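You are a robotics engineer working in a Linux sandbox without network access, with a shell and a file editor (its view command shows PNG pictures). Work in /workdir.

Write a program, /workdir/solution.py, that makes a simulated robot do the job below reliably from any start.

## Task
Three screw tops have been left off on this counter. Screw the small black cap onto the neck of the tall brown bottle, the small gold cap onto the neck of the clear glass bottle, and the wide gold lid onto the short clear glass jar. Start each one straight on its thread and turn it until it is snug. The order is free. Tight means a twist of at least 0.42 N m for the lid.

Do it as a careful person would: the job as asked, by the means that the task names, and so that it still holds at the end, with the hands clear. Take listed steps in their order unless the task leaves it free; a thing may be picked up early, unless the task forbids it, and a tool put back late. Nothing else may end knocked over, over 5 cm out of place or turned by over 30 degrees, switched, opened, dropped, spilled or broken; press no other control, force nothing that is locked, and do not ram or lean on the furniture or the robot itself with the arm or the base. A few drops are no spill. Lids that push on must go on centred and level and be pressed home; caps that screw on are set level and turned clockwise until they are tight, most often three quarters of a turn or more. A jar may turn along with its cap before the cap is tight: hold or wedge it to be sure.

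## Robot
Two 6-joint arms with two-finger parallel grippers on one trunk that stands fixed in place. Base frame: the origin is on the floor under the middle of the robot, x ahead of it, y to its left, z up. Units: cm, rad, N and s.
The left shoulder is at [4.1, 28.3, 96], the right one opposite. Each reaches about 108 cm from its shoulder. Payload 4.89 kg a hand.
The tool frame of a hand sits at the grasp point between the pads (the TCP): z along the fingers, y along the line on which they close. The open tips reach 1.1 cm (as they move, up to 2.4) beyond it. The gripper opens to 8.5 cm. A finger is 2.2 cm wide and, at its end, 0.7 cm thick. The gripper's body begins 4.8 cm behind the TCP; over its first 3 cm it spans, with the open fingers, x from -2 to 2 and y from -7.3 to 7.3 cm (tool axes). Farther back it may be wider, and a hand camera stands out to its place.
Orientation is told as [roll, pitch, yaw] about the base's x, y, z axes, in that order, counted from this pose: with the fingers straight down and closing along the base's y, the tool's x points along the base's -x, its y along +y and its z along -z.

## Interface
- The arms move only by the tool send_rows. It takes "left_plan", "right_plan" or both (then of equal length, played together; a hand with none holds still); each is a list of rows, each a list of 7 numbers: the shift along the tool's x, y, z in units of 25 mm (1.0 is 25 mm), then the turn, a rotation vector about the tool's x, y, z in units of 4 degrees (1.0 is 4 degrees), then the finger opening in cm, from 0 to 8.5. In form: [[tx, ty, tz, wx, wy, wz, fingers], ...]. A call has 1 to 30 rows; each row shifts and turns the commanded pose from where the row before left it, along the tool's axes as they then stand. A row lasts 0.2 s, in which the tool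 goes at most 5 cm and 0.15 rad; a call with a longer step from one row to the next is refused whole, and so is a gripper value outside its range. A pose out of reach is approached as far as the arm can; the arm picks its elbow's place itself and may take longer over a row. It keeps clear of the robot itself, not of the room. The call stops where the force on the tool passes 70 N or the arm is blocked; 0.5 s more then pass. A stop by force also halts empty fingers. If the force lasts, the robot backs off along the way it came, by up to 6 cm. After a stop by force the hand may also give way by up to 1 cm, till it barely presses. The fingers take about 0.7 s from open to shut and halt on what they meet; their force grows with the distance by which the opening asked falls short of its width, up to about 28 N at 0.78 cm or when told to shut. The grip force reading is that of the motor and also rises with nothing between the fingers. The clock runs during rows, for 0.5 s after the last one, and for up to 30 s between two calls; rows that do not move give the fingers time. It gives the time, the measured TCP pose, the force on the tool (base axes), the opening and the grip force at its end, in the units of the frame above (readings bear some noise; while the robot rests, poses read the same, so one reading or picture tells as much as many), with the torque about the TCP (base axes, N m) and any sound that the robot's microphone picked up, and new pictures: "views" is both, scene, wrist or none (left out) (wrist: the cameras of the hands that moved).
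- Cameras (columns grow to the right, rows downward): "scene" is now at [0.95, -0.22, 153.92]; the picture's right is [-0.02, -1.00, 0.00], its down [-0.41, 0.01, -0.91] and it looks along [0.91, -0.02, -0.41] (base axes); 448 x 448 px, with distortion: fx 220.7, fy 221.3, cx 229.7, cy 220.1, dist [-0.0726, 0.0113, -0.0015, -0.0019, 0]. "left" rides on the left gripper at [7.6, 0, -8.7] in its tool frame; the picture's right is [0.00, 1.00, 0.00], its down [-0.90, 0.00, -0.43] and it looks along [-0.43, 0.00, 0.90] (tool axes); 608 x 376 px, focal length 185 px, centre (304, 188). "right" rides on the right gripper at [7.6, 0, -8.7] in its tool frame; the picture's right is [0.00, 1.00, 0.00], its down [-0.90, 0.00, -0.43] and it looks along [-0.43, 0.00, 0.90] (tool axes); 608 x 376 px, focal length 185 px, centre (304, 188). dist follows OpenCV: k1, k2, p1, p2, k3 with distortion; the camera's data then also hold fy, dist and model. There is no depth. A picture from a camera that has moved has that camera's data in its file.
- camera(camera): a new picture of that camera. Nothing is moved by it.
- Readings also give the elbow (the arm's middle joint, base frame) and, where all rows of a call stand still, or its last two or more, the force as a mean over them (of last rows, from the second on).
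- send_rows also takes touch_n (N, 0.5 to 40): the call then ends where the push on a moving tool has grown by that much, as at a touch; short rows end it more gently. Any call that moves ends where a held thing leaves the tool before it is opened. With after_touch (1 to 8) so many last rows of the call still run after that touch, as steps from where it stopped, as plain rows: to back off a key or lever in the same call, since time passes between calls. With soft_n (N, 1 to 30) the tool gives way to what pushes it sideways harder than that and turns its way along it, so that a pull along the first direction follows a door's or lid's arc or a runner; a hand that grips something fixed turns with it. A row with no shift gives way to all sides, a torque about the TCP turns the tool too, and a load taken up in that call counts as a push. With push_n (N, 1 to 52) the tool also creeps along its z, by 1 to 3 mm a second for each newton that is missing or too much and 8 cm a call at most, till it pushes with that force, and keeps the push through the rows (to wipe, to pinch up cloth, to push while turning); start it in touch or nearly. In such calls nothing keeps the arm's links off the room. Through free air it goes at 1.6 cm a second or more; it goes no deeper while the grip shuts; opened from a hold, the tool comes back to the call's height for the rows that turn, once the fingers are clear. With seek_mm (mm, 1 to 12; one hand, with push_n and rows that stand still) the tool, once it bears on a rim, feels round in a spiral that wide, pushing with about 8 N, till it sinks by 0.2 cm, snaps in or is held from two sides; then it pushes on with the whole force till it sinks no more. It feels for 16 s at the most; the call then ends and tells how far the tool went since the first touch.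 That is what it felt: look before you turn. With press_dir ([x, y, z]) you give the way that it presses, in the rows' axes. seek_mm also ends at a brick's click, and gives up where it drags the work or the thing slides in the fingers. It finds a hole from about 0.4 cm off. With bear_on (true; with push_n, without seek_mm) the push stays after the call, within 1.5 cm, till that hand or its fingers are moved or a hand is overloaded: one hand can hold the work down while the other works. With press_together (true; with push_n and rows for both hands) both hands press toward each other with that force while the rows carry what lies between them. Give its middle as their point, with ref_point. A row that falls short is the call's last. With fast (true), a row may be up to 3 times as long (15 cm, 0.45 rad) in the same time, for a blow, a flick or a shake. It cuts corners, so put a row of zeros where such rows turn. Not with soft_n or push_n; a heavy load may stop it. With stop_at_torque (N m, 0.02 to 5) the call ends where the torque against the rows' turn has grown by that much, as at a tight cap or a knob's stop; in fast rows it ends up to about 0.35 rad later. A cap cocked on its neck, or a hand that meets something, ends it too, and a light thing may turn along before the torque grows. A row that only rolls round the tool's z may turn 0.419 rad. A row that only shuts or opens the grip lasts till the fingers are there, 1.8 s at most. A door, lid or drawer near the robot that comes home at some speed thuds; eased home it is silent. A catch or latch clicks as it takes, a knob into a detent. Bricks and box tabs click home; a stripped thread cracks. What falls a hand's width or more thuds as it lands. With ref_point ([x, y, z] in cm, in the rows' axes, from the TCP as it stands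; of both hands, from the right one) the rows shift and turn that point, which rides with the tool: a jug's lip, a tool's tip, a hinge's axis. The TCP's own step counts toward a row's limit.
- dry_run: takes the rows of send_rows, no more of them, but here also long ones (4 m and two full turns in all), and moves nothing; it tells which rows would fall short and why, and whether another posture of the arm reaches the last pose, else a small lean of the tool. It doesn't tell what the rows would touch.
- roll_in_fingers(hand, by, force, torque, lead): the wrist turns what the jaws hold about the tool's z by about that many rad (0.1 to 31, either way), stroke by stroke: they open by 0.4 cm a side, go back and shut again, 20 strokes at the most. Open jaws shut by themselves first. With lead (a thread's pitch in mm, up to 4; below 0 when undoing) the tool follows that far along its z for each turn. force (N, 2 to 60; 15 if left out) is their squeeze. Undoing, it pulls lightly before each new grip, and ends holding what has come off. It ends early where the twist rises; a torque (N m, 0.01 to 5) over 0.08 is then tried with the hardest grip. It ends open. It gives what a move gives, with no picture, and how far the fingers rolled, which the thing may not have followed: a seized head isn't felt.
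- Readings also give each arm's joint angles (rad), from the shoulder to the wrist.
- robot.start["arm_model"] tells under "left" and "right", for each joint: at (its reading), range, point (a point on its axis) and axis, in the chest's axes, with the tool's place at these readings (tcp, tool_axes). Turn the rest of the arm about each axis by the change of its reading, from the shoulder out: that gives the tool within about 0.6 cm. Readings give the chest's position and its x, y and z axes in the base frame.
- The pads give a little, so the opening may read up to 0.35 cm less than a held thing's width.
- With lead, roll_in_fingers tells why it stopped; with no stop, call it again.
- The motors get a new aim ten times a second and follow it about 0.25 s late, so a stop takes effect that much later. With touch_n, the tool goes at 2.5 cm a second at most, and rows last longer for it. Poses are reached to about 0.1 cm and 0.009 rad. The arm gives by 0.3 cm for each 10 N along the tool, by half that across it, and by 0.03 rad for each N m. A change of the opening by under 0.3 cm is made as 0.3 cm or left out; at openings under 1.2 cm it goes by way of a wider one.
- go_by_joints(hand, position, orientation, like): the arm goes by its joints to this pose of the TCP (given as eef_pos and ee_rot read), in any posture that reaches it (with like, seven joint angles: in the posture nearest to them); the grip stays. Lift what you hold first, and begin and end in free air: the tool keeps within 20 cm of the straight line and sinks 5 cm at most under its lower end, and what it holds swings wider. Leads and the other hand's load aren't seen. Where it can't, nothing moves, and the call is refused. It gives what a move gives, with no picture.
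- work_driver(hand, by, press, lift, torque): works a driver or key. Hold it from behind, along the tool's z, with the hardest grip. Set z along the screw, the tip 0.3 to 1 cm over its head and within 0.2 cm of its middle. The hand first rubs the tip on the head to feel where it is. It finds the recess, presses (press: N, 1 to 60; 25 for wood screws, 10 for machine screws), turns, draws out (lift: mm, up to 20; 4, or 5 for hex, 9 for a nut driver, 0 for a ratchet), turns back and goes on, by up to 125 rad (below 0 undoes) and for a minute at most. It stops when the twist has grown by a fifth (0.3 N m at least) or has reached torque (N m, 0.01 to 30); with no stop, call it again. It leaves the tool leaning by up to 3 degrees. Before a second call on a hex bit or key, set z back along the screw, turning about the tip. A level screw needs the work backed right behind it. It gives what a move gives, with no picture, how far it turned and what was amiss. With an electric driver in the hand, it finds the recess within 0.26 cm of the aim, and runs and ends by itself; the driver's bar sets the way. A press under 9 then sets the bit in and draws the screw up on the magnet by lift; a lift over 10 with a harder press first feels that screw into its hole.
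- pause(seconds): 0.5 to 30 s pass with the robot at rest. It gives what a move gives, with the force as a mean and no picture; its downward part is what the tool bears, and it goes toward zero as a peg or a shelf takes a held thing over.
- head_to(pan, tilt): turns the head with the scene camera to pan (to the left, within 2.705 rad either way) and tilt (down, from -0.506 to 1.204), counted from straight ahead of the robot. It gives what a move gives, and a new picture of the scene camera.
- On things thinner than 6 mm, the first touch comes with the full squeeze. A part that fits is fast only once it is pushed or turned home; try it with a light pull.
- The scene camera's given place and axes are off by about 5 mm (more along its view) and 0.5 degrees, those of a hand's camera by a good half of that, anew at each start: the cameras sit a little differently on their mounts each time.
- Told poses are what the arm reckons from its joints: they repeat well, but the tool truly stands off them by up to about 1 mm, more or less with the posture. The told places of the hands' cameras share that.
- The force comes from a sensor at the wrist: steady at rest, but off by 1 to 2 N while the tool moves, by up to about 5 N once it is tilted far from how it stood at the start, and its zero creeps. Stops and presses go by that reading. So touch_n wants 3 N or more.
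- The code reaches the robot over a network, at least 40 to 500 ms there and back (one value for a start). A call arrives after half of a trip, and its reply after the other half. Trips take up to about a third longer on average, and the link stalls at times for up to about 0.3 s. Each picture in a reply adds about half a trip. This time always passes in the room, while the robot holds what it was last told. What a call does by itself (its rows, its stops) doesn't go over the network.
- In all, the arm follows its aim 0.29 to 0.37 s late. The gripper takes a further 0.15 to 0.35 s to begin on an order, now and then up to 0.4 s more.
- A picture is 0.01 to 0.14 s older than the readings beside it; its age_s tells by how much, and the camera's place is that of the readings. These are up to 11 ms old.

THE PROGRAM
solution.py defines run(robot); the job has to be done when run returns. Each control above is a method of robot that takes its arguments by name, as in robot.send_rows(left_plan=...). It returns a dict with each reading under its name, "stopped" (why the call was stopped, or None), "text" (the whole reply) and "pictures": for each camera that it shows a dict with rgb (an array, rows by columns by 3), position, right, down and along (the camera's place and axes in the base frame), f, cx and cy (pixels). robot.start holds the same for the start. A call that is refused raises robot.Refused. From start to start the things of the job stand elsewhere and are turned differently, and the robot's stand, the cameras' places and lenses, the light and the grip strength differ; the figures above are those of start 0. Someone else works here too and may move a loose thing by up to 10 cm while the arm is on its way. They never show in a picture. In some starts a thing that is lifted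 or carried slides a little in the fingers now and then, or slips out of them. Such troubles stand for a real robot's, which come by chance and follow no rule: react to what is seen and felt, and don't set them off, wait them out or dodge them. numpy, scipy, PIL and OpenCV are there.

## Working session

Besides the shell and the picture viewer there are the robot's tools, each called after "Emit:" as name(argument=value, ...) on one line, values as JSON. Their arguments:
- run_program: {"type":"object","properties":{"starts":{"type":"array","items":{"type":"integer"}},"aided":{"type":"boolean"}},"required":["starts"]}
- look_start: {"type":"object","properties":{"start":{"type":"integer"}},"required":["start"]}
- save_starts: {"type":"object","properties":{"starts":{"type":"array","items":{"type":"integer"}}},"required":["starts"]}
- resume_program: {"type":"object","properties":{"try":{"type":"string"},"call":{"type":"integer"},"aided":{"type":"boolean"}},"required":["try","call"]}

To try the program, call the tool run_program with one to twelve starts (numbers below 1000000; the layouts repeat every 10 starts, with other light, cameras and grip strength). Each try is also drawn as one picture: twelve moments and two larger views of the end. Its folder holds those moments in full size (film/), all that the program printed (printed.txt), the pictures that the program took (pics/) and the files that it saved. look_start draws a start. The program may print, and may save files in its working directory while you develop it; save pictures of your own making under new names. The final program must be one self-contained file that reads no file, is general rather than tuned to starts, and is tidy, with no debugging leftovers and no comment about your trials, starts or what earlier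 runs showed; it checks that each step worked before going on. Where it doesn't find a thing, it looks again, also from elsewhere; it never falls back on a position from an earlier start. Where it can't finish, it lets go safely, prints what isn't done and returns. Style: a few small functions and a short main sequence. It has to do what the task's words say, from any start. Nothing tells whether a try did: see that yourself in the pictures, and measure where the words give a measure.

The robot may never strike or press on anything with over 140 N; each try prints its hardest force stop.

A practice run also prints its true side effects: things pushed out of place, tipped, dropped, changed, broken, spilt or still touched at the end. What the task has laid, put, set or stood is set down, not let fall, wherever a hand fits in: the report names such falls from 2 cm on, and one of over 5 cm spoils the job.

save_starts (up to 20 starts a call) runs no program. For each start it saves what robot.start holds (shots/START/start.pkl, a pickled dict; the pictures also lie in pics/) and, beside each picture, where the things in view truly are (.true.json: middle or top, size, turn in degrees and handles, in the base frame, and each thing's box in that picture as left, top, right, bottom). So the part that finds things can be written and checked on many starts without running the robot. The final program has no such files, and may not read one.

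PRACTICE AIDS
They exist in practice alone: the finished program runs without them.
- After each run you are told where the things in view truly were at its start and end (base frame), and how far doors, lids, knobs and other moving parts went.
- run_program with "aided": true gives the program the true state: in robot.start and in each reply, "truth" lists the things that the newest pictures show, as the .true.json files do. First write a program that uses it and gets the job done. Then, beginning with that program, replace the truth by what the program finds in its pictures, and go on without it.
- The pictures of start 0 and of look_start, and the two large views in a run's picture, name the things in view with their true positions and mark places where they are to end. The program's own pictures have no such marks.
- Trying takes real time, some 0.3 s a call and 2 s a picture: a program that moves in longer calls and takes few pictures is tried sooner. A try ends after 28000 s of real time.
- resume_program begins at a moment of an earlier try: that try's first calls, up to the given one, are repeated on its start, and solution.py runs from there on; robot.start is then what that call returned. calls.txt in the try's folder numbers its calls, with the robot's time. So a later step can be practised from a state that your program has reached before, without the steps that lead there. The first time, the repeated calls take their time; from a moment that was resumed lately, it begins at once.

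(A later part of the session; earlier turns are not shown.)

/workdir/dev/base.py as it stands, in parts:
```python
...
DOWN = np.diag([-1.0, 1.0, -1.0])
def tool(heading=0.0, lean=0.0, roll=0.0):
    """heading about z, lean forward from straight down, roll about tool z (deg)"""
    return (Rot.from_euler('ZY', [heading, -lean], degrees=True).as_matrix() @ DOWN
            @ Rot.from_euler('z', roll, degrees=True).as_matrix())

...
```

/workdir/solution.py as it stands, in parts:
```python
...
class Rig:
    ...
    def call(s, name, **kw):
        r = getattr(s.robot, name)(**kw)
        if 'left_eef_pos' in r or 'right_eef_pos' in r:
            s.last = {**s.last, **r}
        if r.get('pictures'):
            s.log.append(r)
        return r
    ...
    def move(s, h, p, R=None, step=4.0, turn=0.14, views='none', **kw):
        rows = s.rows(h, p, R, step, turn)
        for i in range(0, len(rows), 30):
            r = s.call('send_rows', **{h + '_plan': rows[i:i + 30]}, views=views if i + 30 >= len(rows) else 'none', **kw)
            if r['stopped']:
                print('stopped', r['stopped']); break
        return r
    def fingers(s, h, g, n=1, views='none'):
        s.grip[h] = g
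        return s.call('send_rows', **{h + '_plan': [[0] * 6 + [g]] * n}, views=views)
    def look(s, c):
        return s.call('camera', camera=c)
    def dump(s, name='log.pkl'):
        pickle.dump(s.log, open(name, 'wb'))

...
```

View /workdir/runs/002_start0/film.png

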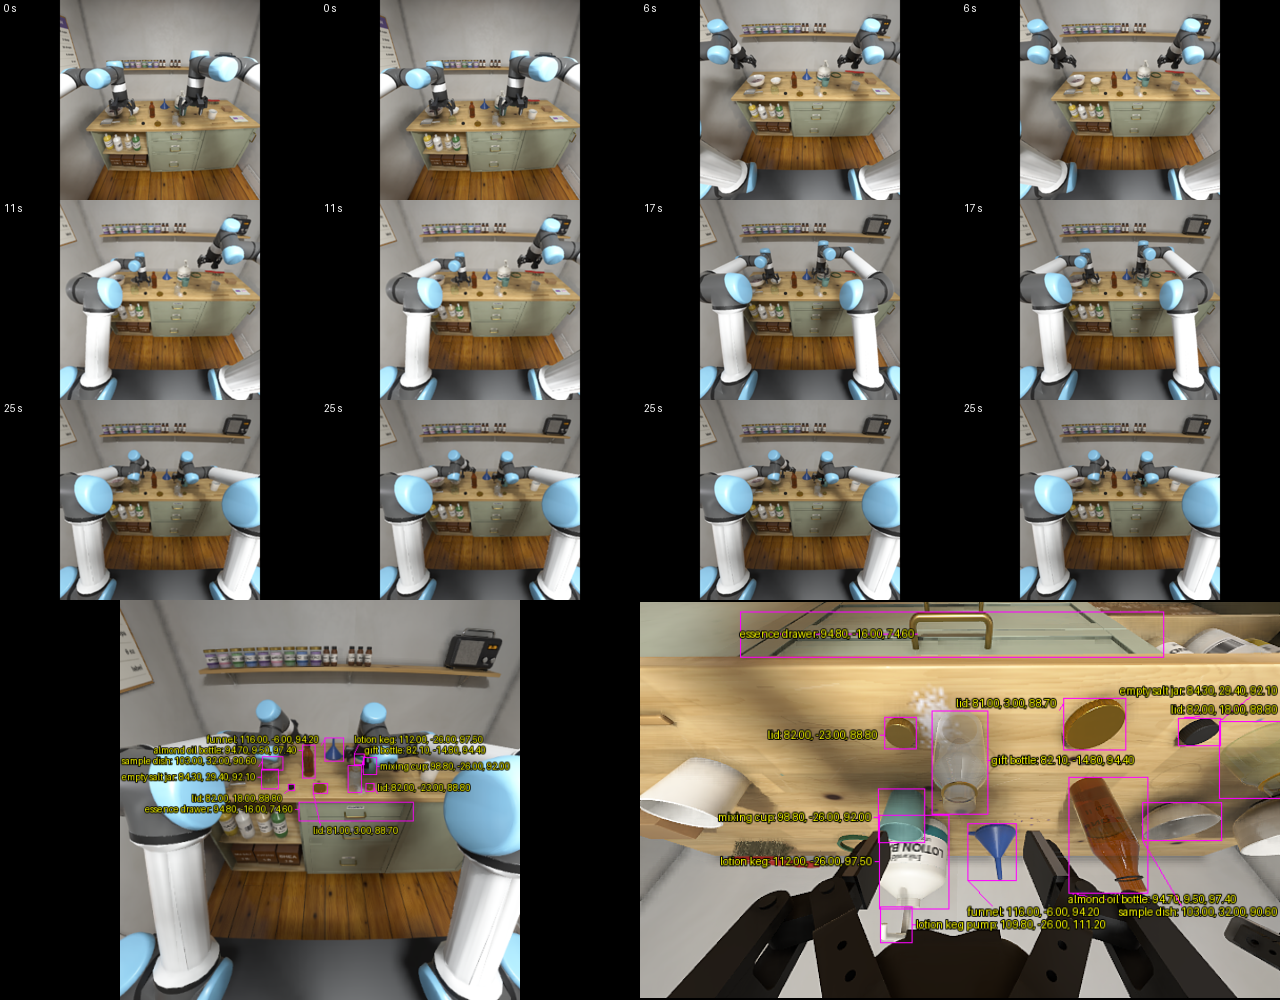

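```bash
cd /workdir; cat > dev/mont.py <<'EOF'
import sys
from PIL import Image, ImageDraw
def mont(files, out, cols=2, scale=1.5, crop=None):
    ims=[Image.open(f).convert('RGB') for f in files]
    if crop: ims=[i.crop(crop) for i in ims]
    ims=[i.resize((int(i.width*scale),int(i.height*scale)),Image.LANCZOS) for i in ims]
    w=max(i.width for i in ims); h=max(i.height for i in ims)
    W=Image.new('RGB',(cols*w,((len(ims)+cols-1)//cols)*h))
    for k,i in enumerate(ims):
        W.paste(i,((k%cols)*w,(k//cols)*h)); ImageDraw.Draw(W).text(((k%cols)*w+3,(k//cols)*h+3),'/'.join(files[k].split('/')[-3::2]),fill=(255,255,0))
    W.save(out)
if __name__=='__main__':
    crop=None; a=sys.argv[1:]
    if a[2].startswith('c='): crop=tuple(map(int,a.pop(2)[2:].split(',')))
    mont(a[2:], 'dev/m.png', int(a[0]), float(a[1]), crop)
EOF
P=runs/002_start0/pics; python3 dev/mont.py 2 1.5 $P/004_left.png $P/005_left.png $P/007_left.png $P/008_right.png $P/009_right.png $P/011_left.png
```

```text
(no output)
```

View /workdir/dev/m.png

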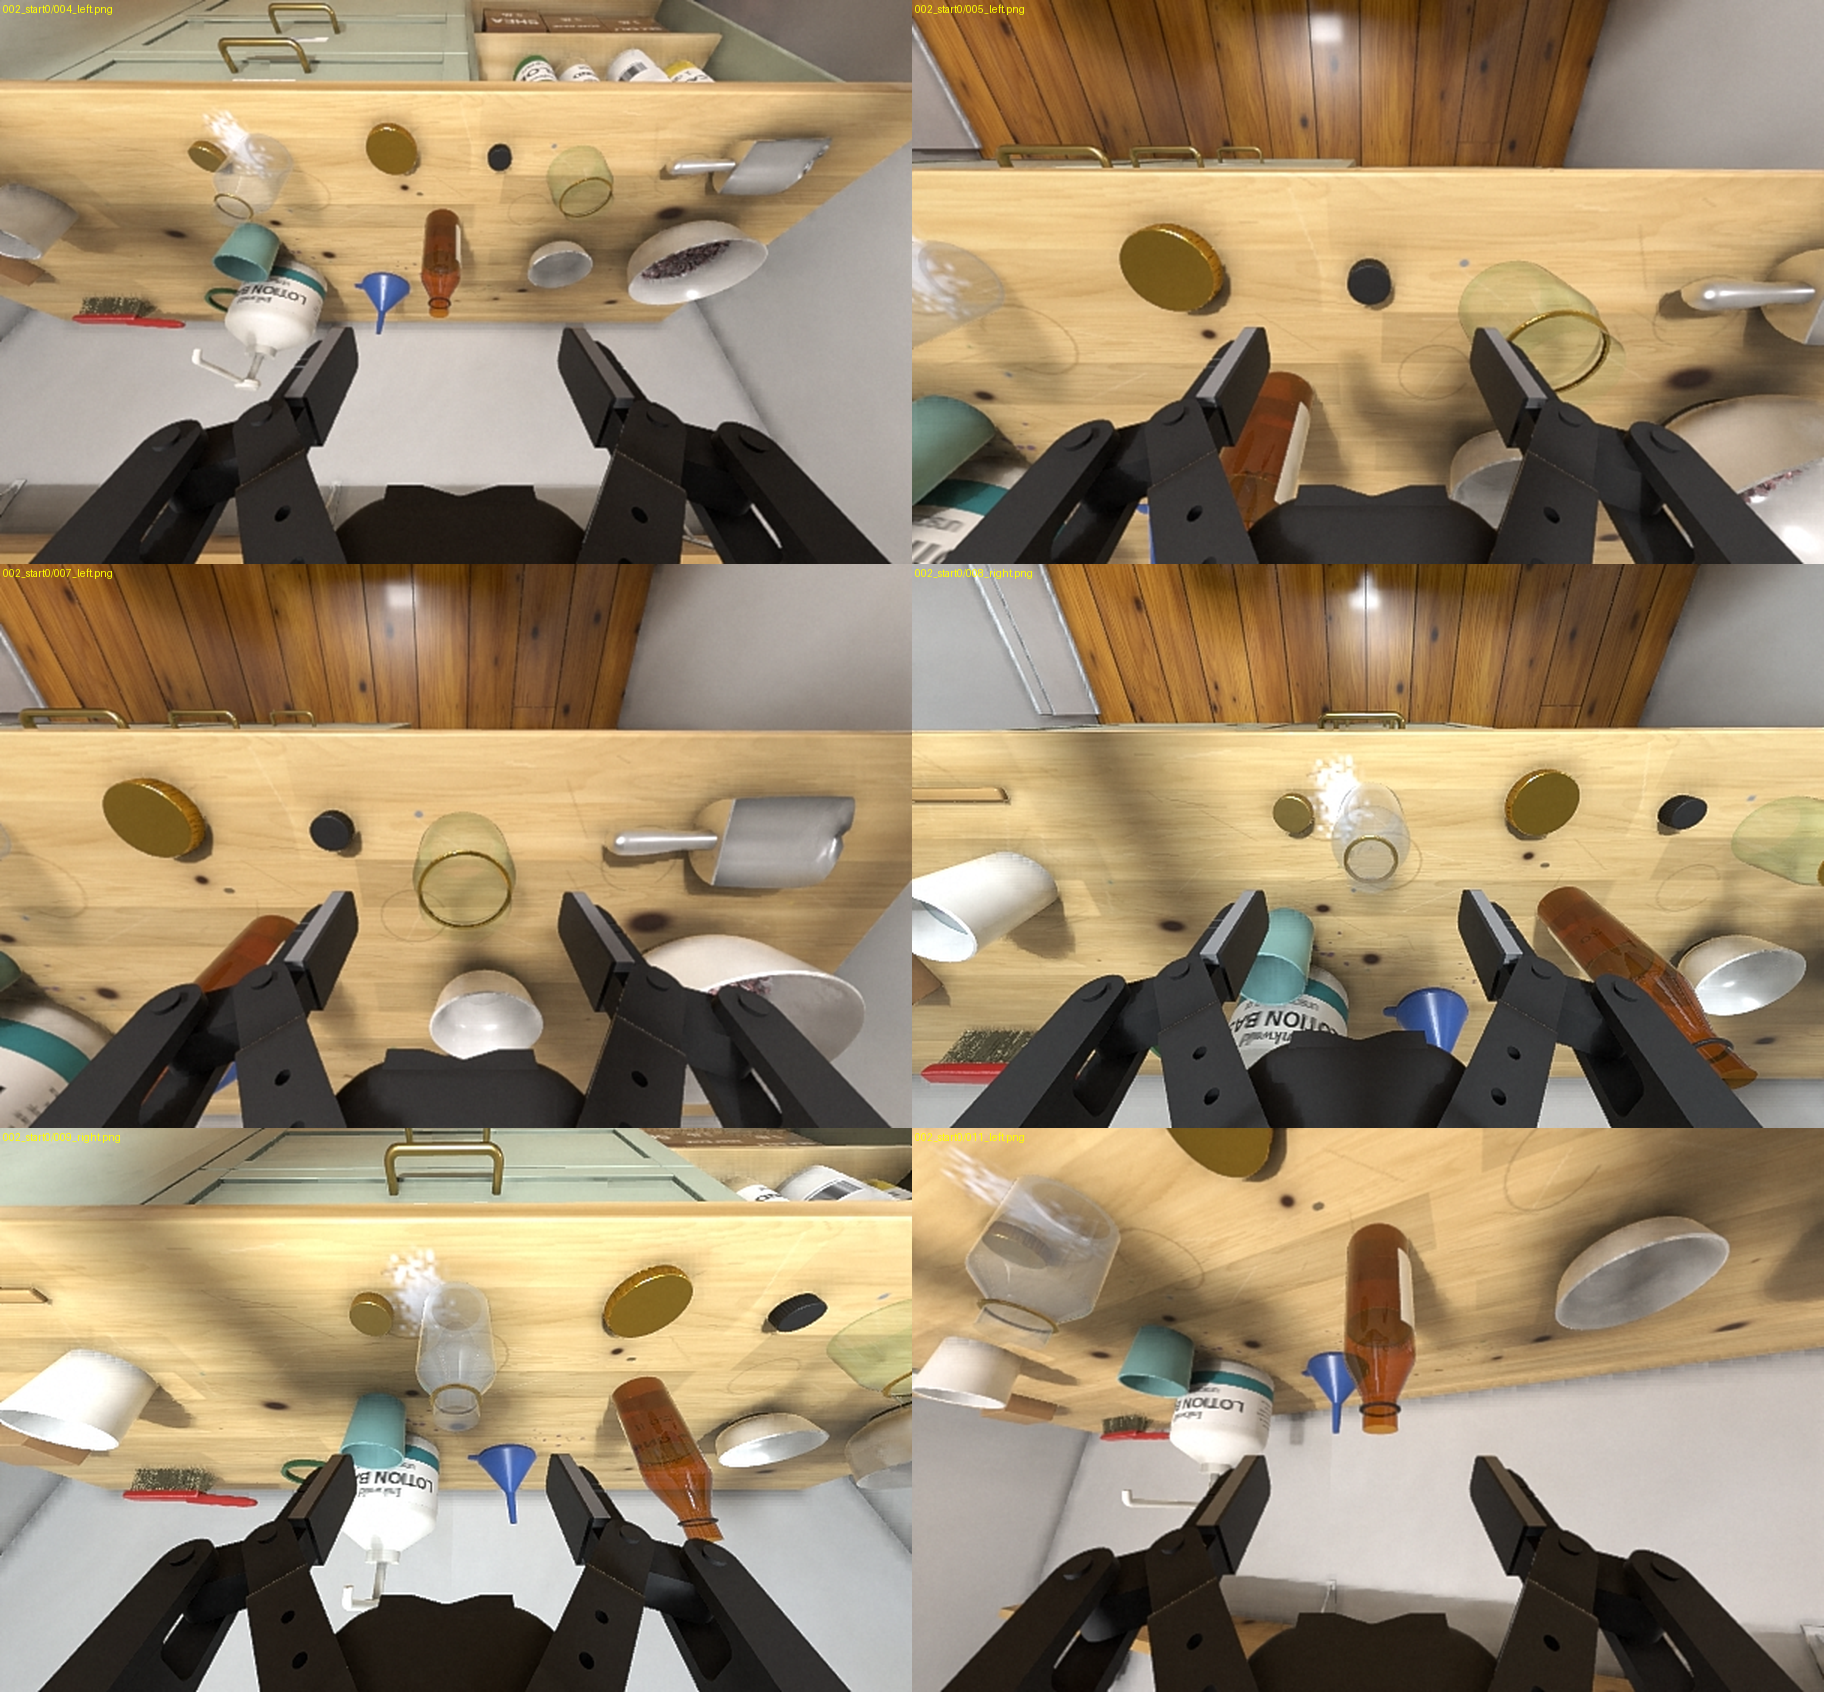

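```bash
cd /workdir; cat > dev/kin.py <<'EOF'

SIDE = {'left': 1.0, 'right': -1.0}
UP = np.array([0.0, 0.0, 1.0])
UPPER, FORE, OFFSET, WRIST, HAND = 42.5, 39.2, 13.35, 10.0, 24.2

def ik(hand, p, R, flip):
    s = SIDE[hand]; A = np.array([6.0, 42.0 * s, 96.0])
    W = np.asarray(p, float) - HAND * R[:, 2] - A
    rho = np.hypot(W[0], W[1])
    if rho < OFFSET + 5: return None
    h = np.arctan2(W[1], W[0]) + s * np.arcsin(OFFSET / rho)
    u, v = np.array([np.cos(h), np.sin(h), 0]), np.array([-np.sin(h), np.cos(h), 0])
    q6 = np.arccos(np.clip(-s * v @ R[:, 2], -1, 1)) * (-1 if flip else 1)
    n = (R[:, 2] + s * np.cos(q6) * v) / np.sin(q6)
    phi = np.arctan2(-n @ u, -n[2])
    link = np.cos(phi) * u - np.sin(phi) * UP
    r, z = (W - WRIST * link) @ u, (W - WRIST * link)[2]
    c = (r * r + z * z - UPPER ** 2 - FORE ** 2) / (2 * UPPER * FORE)
    if abs(c) > 1: return None
    q4 = np.arccos(c)
    q2 = np.arctan2(r, z) - np.arctan2(FORE * np.sin(q4), UPPER + FORE * c)
    q7 = s * np.arctan2(-link @ R[:, 1], -link @ R[:, 0])
    q5 = (q2 + q4 - phi + 1.33) % (2 * np.pi) - 1.33
    return np.array([-s * h, q2, 0, q4, q5, q6, q7])

def rpy(R):
    return [float(a) for a in Rot.from_matrix(R @ DOWN).as_euler('xyz')]
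EOF
cat dev/base.py dev/kin.py > dev/lib.py; cd dev; python3 -c "
from lib import *
L=pickle.load(open('../runs/002_start0/log.pkl','rb'))
np.set_printoptions(precision=3,suppress=True)
for r in L:
  for h in SIDE:
    R=Rot.from_euler('xyz', r[h + '_ee_rot']).as_matrix() @ DOWN
    print(h, ik(h,r[h+'_eef_pos'],R,False)-r[h+'_joint angles'])
print(ik('left',[75,30,110],tool(0,80,180),True), ik('right',[75,-30,110],tool(20,80,180),True))
"
```

```text
left [ 0.001  0.001  0.    -0.002  0.001  0.001  0.004]
right [ 0.002  0.     0.    -0.002 -0.002 -0.     0.002]
left [ 0.001  0.001  0.    -0.     0.001  0.001  0.002]
right [ 0.001 -0.     0.     0.001 -0.001  0.001  0.001]
left [ 0.001  0.     0.    -0.     0.001  0.001  0.002]
right [ 0.001 -0.001  0.     0.001  0.002 -0.001  0.001]
left [ 0.001  0.002  0.    -0.002 -0.002 -0.     0.003]
right [0.003 0.001 0.    0.001 0.002 0.003 0.002]
left [ 0.     0.001  0.    -0.     0.     0.     0.001]
right [0.001 0.001 0.    0.001 0.002 0.002 0.   ]
left [ 0.001 -0.001  0.     0.     0.002 -0.     0.001]
right [0.002 0.001 0.    0.002 0.002 0.    0.003]
left [ 0.001 -0.001  0.     0.     0.002 -0.     0.001]
right [ 0.001  0.     0.    -0.002 -0.001 -0.001  0.001]
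left [ 0.    -0.001  0.     0.     0.001 -0.     0.   ]
right [-0.     0.001  0.    -0.002 -0.002  0.001  0.001]
left [ 0.001 -0.     0.     0.001  0.     0.001  0.001]
right [ 0.001  0.001  0.    -0.001  0.    -0.001 -0.   ]
[-0.03   0.229  0.     1.689  0.173 -1.541 -0.005] [-0.207  0.237  0.     1.68   0.142 -1.024 -0.108]
```

```bash
cd /workdir; cat > dev/e2.py <<'EOF'

def joints(g, h, p, R, flip):
    r = g.call('go_by_joints', hand=h, position=list(map(float, p)), orientation=rpy(R), like=[float(a) for a in ik(h, p, R, flip)])
    print(r['text'][:900])
def run(robot):
    g = Rig(robot)
    joints(g, 'left', [62, 29.4, 112], tool(0, 80, 180), True)
    g.move('left', [68, 29.4, 95], tool(0, 85, 180))
    g.move('left', [74, 29.4, 93], tool(0, 85, 180), views='both')
    g.move('right', [62, -2, 112], tool(60, 45))
    g.move('right', [66, 8, 104], tool(90, 45), views='wrist')
    g.move('right', [62, 10, 118], tool(80, 30), views='wrist')
    g.move('right', [60, -15, 122], tool(0, 0))
    joints(g, 'right', [60, -15, 112], tool(0, 80, 180), True)
    g.move('right', [70, -14.8, 95], tool(0, 85, 180), views='both')
    g.move('right', [68, -5, 98], tool(30, 85, 180))
    g.move('right', [84, 3.3, 98], tool(30, 85, 180), views='both')
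    g.move('right', [79, 0.4, 98], tool(30, 85, 180), views='wrist')
    g.dump()
EOF
cat dev/lib.py dev/e2.py > solution.py
```

```text
(no output)
```

Emit:
run_program(starts=[0], aided=true)

```text
start 0: the program ran to its end; ended at 30 s after 12 calls; force stops 0; side effects: none; picture: runs/003_start0/film.png
truly, at the start (base frame, cm): almond oil bottle middle [94.7, 9.5, 97.4], turned 118.0 degrees; gift bottle middle [82.1, -14.8, 94.4], turned -129.0 degrees; empty salt jar middle [84.3, 29.4, 92.1], turned -104.0 degrees; lid middle [82.0, 18.0, 88.8], turned 0.0 degrees
truly, at the end (base frame, cm): almond oil bottle middle [94.7, 9.5, 97.4], turned 118.0 degrees; gift bottle middle [82.1, -14.8, 94.4], turned -129.0 degrees; empty salt jar middle [84.3, 29.4, 92.1], turned -104.0 degrees; lid middle [81.0, 3.0, 88.7], turned 0.0 degrees; lid middle [82.0, 18.0, 88.8], turned 0.0 degrees; salt scoop middle [82.0, 52.0, 90.1], turned -90.0 degrees; sample dish middle [103.0, 32.0, 90.6], turned 0.0 degrees; essence drawer middle [94.8, -16.0, 74.6], slid to 0.0 (shut 0.0, open 36.0); mixing cup middle [98.8, -26.0, 92.0], turned 0.0 degrees; salt bowl middle [100.0, 54.0, 92.3], turned 0.0 degrees; funnel middle [116.0, -6.0, 94.2], turned -90.0 degrees; aloe bottle middle [87.6, 30.4, 55.6], turned -80.0 degrees; lotion keg middle [112.0, -26.0, 97.5], turned -90.0 degrees; lotion keg pump middle [109.8, -26.0, 111.2], slid to -0.0 (shut 0.0, open 2.5); almond bottle middle [88.3, 40.2, 55.6], turned -120.0 degrees
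truly, parts that move: essence drawer slides from 0 (shut) to 360 (open) mm: 0 at the start, 0 to 0 on the way, 0 at the end; lotion keg pump slides from 0 (shut) to 25 (open) mm: -0 at the start, -0 to -0 on the way, -0 at the end
clock: 4.4
left_eef_pos: [61.98, 29.4, 112.02]
left_ee_rot: [0.005, 1.396, -3.139]
left_wrist_force: [-2.6, -2.3, 3.1]
left_ft_torque: [0.06, 0.35, 0.34]
left_finger_gap: 8.52
left_grasp_force: 0.0
left_joint angles: [-0.026, -0.087, 0.0, 1.976, 0.143, -1.541, -0.003]
left_elbow: [2.31, 41.2, 138.32]
right_eef_pos: [44.49, -16.33, 125.43]
right_ee_rot: [0.0, 0.0, 0.0]
right_wrist_force: [0.0, 0.0, 0.0]
right_ft_torque: [0.0, 0.0, -0.01]
right_finger_gap: 8.52
right_grasp_force: 0.0
right_joint angles: [0.293, -0.077, 0.0, 1.358, 1.279, 1.571, 0.293]
right_elbow: [2.7, -42.3, 138.4]
chest position: [0.02, 0.0, 96.0]
chest axes: [[1.0, 0.0, 0.0], [0.0, 1.0, 0.0], [0.0, 0.0, 1.0]]
head pan, tilt: [-0.023, 0.424]
clock: 22.8
left_eef_pos: [73.99, 29.42, 92.97]
left_ee_rot: [-0.066, 1.484, 3.082]
left_wrist_force: [-3.3, -2.5, 3.3]
left_ft_torque: [0.03, 0.4, 0.33]
left_finger_gap: 8.52
left_grasp_force: 0.1
left_joint angles: [-0.014, 0.449, 0.0, 1.963, 0.754, -1.564, -0.007]
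left_elbow: [24.5, 41.63, 134.28]
right_eef_pos: [60.01, -15.01, 111.97]
right_ee_rot: [-0.021, 1.398, 3.119]
right_wrist_force: [0.9, 2.3, 0.4]
right_ft_torque: [-0.08, -0.05, -0.33]
right_finger_gap: 8.52
right_grasp_force: 0.0
right_joint angles: [0.393, 0.068, 0.0, 1.826, 0.136, -1.96, 0.075]
right_elbow: [8.4, -40.19, 138.4]
chest position: [0.02, -0.01, 96.0]
chest axes: [[1.0, 0.0, 0.0], [0.0, 1.0, 0.0001], [0.0, -0.0001, 1.0]]
head pan, tilt: [-0.023, 0.424]
```

```bash
cd /workdir; P=runs/003_start0/pics; ls $P/*.png; python3 dev/mont.py 2 1.5 $(ls $P/*.png | grep -v -e scene -e 000_)
```

```text
runs/003_start0/pics/000_left.png
runs/003_start0/pics/000_right.png
runs/003_start0/pics/000_scene.png
runs/003_start0/pics/004_left.png
runs/003_start0/pics/004_scene.png
runs/003_start0/pics/006_right.png
runs/003_start0/pics/008_right.png
runs/003_start0/pics/013_right.png
runs/003_start0/pics/013_scene.png
runs/003_start0/pics/015_right.png
runs/003_start0/pics/015_scene.png
runs/003_start0/pics/016_right.png
```

View /workdir/dev/m.png

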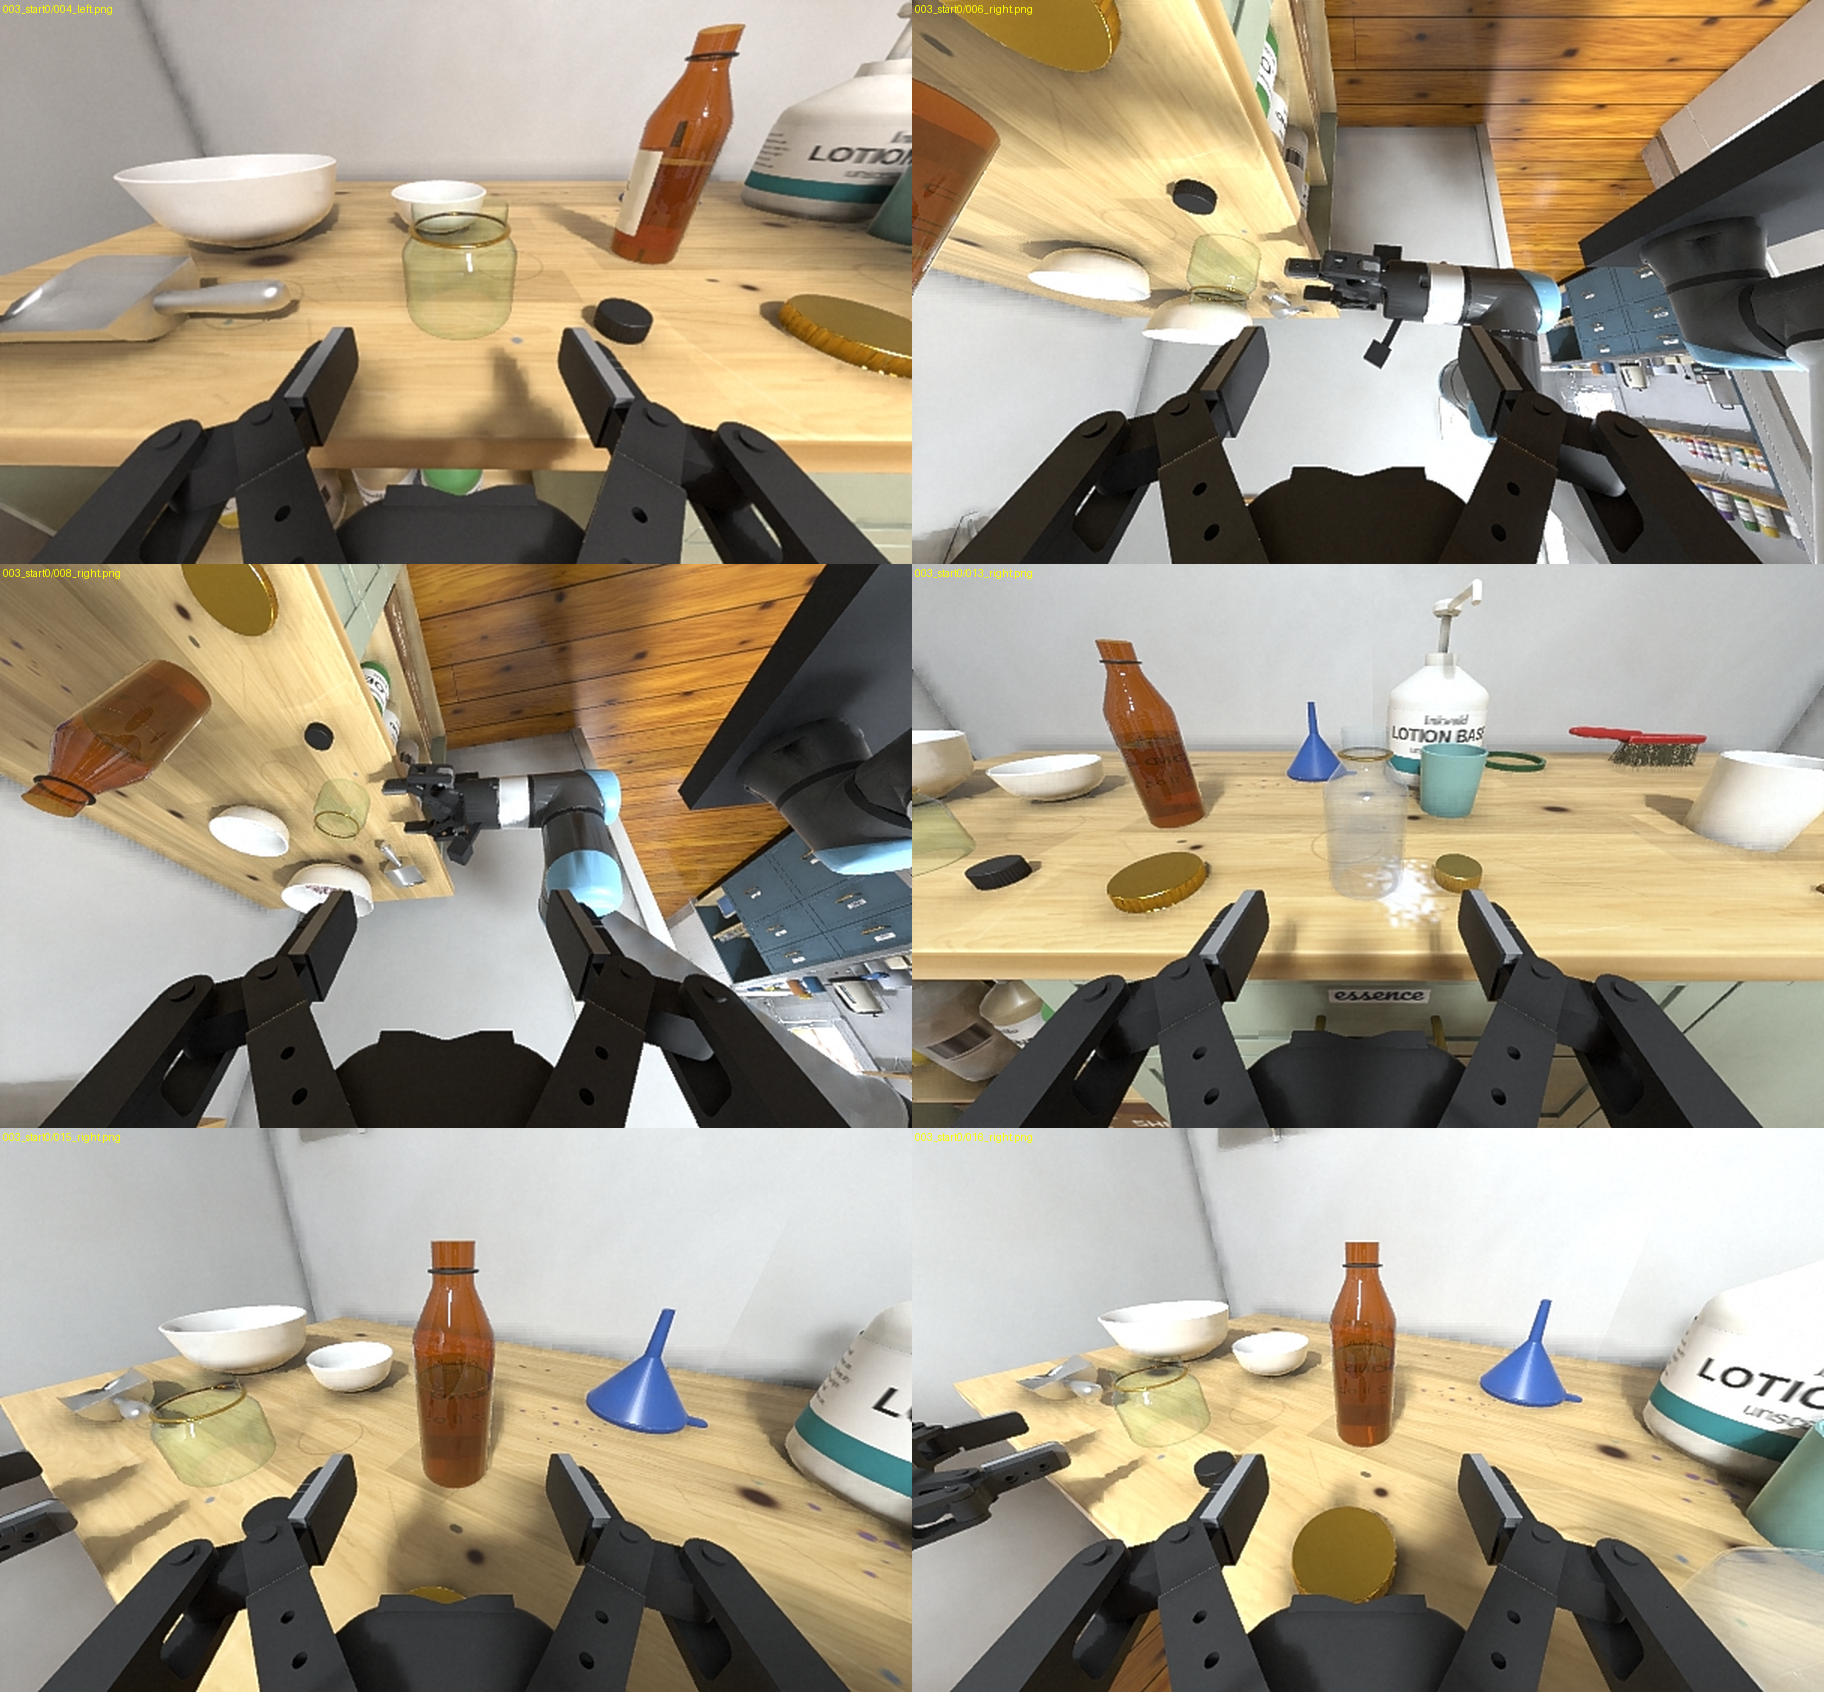

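```bash
cd /workdir/dev; cat > rect.py <<'EOF'
from lib import *
from PIL import Image
def load(f):
    c={k:(np.array(v) if isinstance(v,list) else v) for k,v in json.load(open(f+'.json')).items()}
    c['rgb']=np.array(Image.open(f+'.png').convert('RGB')); return c
def proj(c,P):
    d=np.asarray(P,float)-c['position']; z=d@c['along']
    return np.stack([c['cx']+c['f']*(d@c['right'])/z, c['cy']+c['f']*(d@c['down'])/z],-1)
def plane(c,o,a,b,ra,rb,s=30):
    A,B=np.meshgrid(np.arange(ra[0],ra[1],1/s),np.arange(rb[1],rb[0],-1/s))
    uv=proj(c,np.array(o)+A[...,None]*np.array(a)+B[...,None]*np.array(b)).astype(np.float32)-0.5
    im=cv2.remap(c['rgb'],uv[...,0],uv[...,1],cv2.INTER_CUBIC)
    for x in range(int(ra[0]),int(ra[1])):
        for y in range(int(rb[0]),int(rb[1])+1):
            cv2.circle(im,(int((x-ra[0])*s),int((rb[1]-y)*s)),2 if x%5==0 and y%5==0 else 1,(255,0,0) if x==0 or y==0 else (0,0,255),-1)
    return im
if __name__=='__main__':
    P='../runs/003_start0/pics/'
    ims=[]
    for f,o in (('004_left',(84.3,29.4,88)),('013_right',(82.1,-14.8,88)),('015_right',(94.7,9.5,88))):
        c=load(P+f); ims.append(plane(c,o,c['right'],[0,0,1],(-6,6),(-2,21),40))
    top=np.hstack(ims)
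    c=load(P+'006_right'); R=tool(0,85,180)
    h=plane(c,(74,29.4,93),R[:,2],R[:,0],(-32,4),(-8,16),40)
    Image.fromarray(np.vstack([top,h])).save('m.png')
EOF
python3 rect.py
```

```text
(no output)
```

View /workdir/dev/m.png

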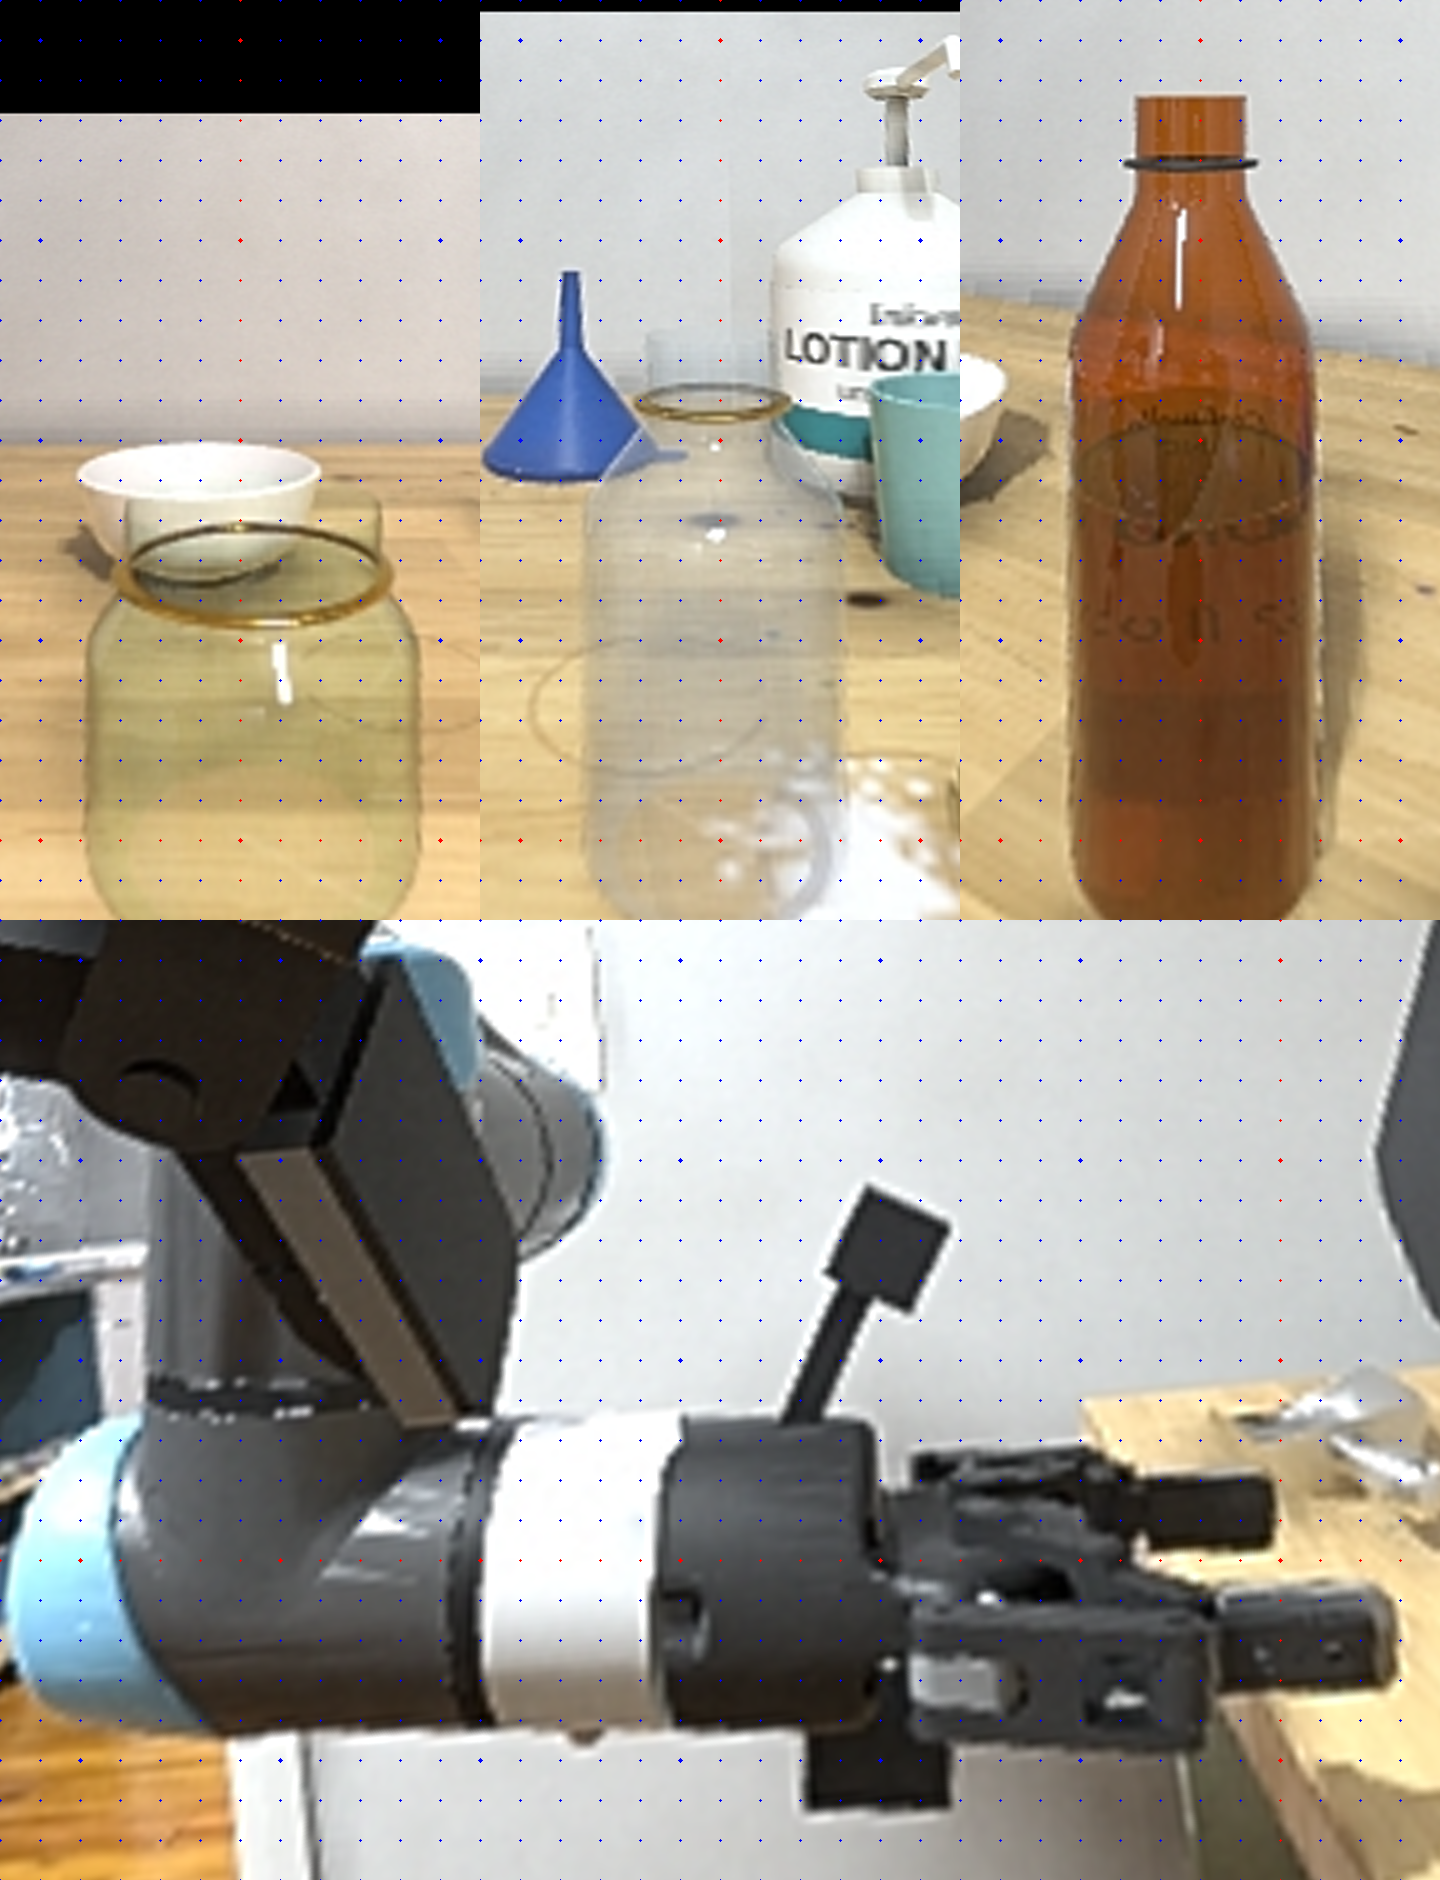

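```bash
cd /workdir; cat > dev/e3.py <<'EOF'

def joints(g, h, p, R, flip):
    r = g.call('go_by_joints', hand=h, position=list(map(float, p)), orientation=rpy(R), like=[float(a) for a in ik(h, p, R, flip)])
def run(robot):
    g = Rig(robot)
    g.move('right', [50, -25, 125], tool(0, 0))
    joints(g, 'left', [62, 14, 118], tool(0, 90, 180), True)
    g.move('right', [52, -6, 118], tool(0, 0))
    g.move('right', [52, -4, 126], tool(90, 50), views='wrist')
    g.move('right', [52, -4, 126], tool(90, 50))
    g.move('left', [62, 14, 118], tool(0, 90, 270))
    g.look('right')
    g.fingers('left', 4.5); g.look('right')
    g.move('left', [62, 14, 118], tool(0, 90, 180))
    g.move('left', [62, 14, 118], tool(0, 90, 90))
    g.fingers('left', 0); g.look('right')
    g.dump()
EOF
cat dev/lib.py dev/e3.py > solution.py
```

```text
(no output)
```

Emit:
run_program(starts=[0])

```text
start 0: the program ran to its end; ended at 28 s after 13 calls; force stops 0; side effects: none; picture: runs/004_start0/film.png
truly, at the start (base frame, cm): almond oil bottle middle [94.7, 9.5, 97.4], turned 118.0 degrees; gift bottle middle [82.1, -14.8, 94.4], turned -129.0 degrees; empty salt jar middle [84.3, 29.4, 92.1], turned -104.0 degrees; lid middle [82.0, 18.0, 88.8], turned 0.0 degrees
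truly, at the end (base frame, cm): almond oil bottle middle [94.7, 9.5, 97.4], turned 118.0 degrees; gift bottle middle [82.1, -14.8, 94.4], turned -129.0 degrees; empty salt jar middle [84.3, 29.4, 92.1], turned -104.0 degrees; lid middle [82.0, 18.0, 88.8], turned 0.0 degrees; lid middle [81.0, 3.0, 88.7], turned 0.0 degrees
solution.py:82: UserWarning: Gimbal lock detected. Setting third angle to zero since it is not possible to uniquely determine all angles.
  joints(g, 'left', [62, 14, 118], tool(0, 90, 180), True)
```

```bash
cd /workdir/dev; cat > t.py <<'EOF'
from rect import *
import glob
L=pickle.load(open(sorted(glob.glob('../runs/*_start0'))[-1]+'/log.pkl','rb'))
ims=[]
for r in L:
    c=r['pictures']['right']
    ims.append(plane(c,(62,14,118),[1,0,0],[0,0,1],(-34,6),(-12,12),20))
Image.fromarray(np.vstack([np.hstack(ims[:2]),np.hstack(ims[2:4])])).save('m.png')
print(c['position'])
EOF
python3 t.py
```

```text
[ 51.84 -15.57 125.56]
```

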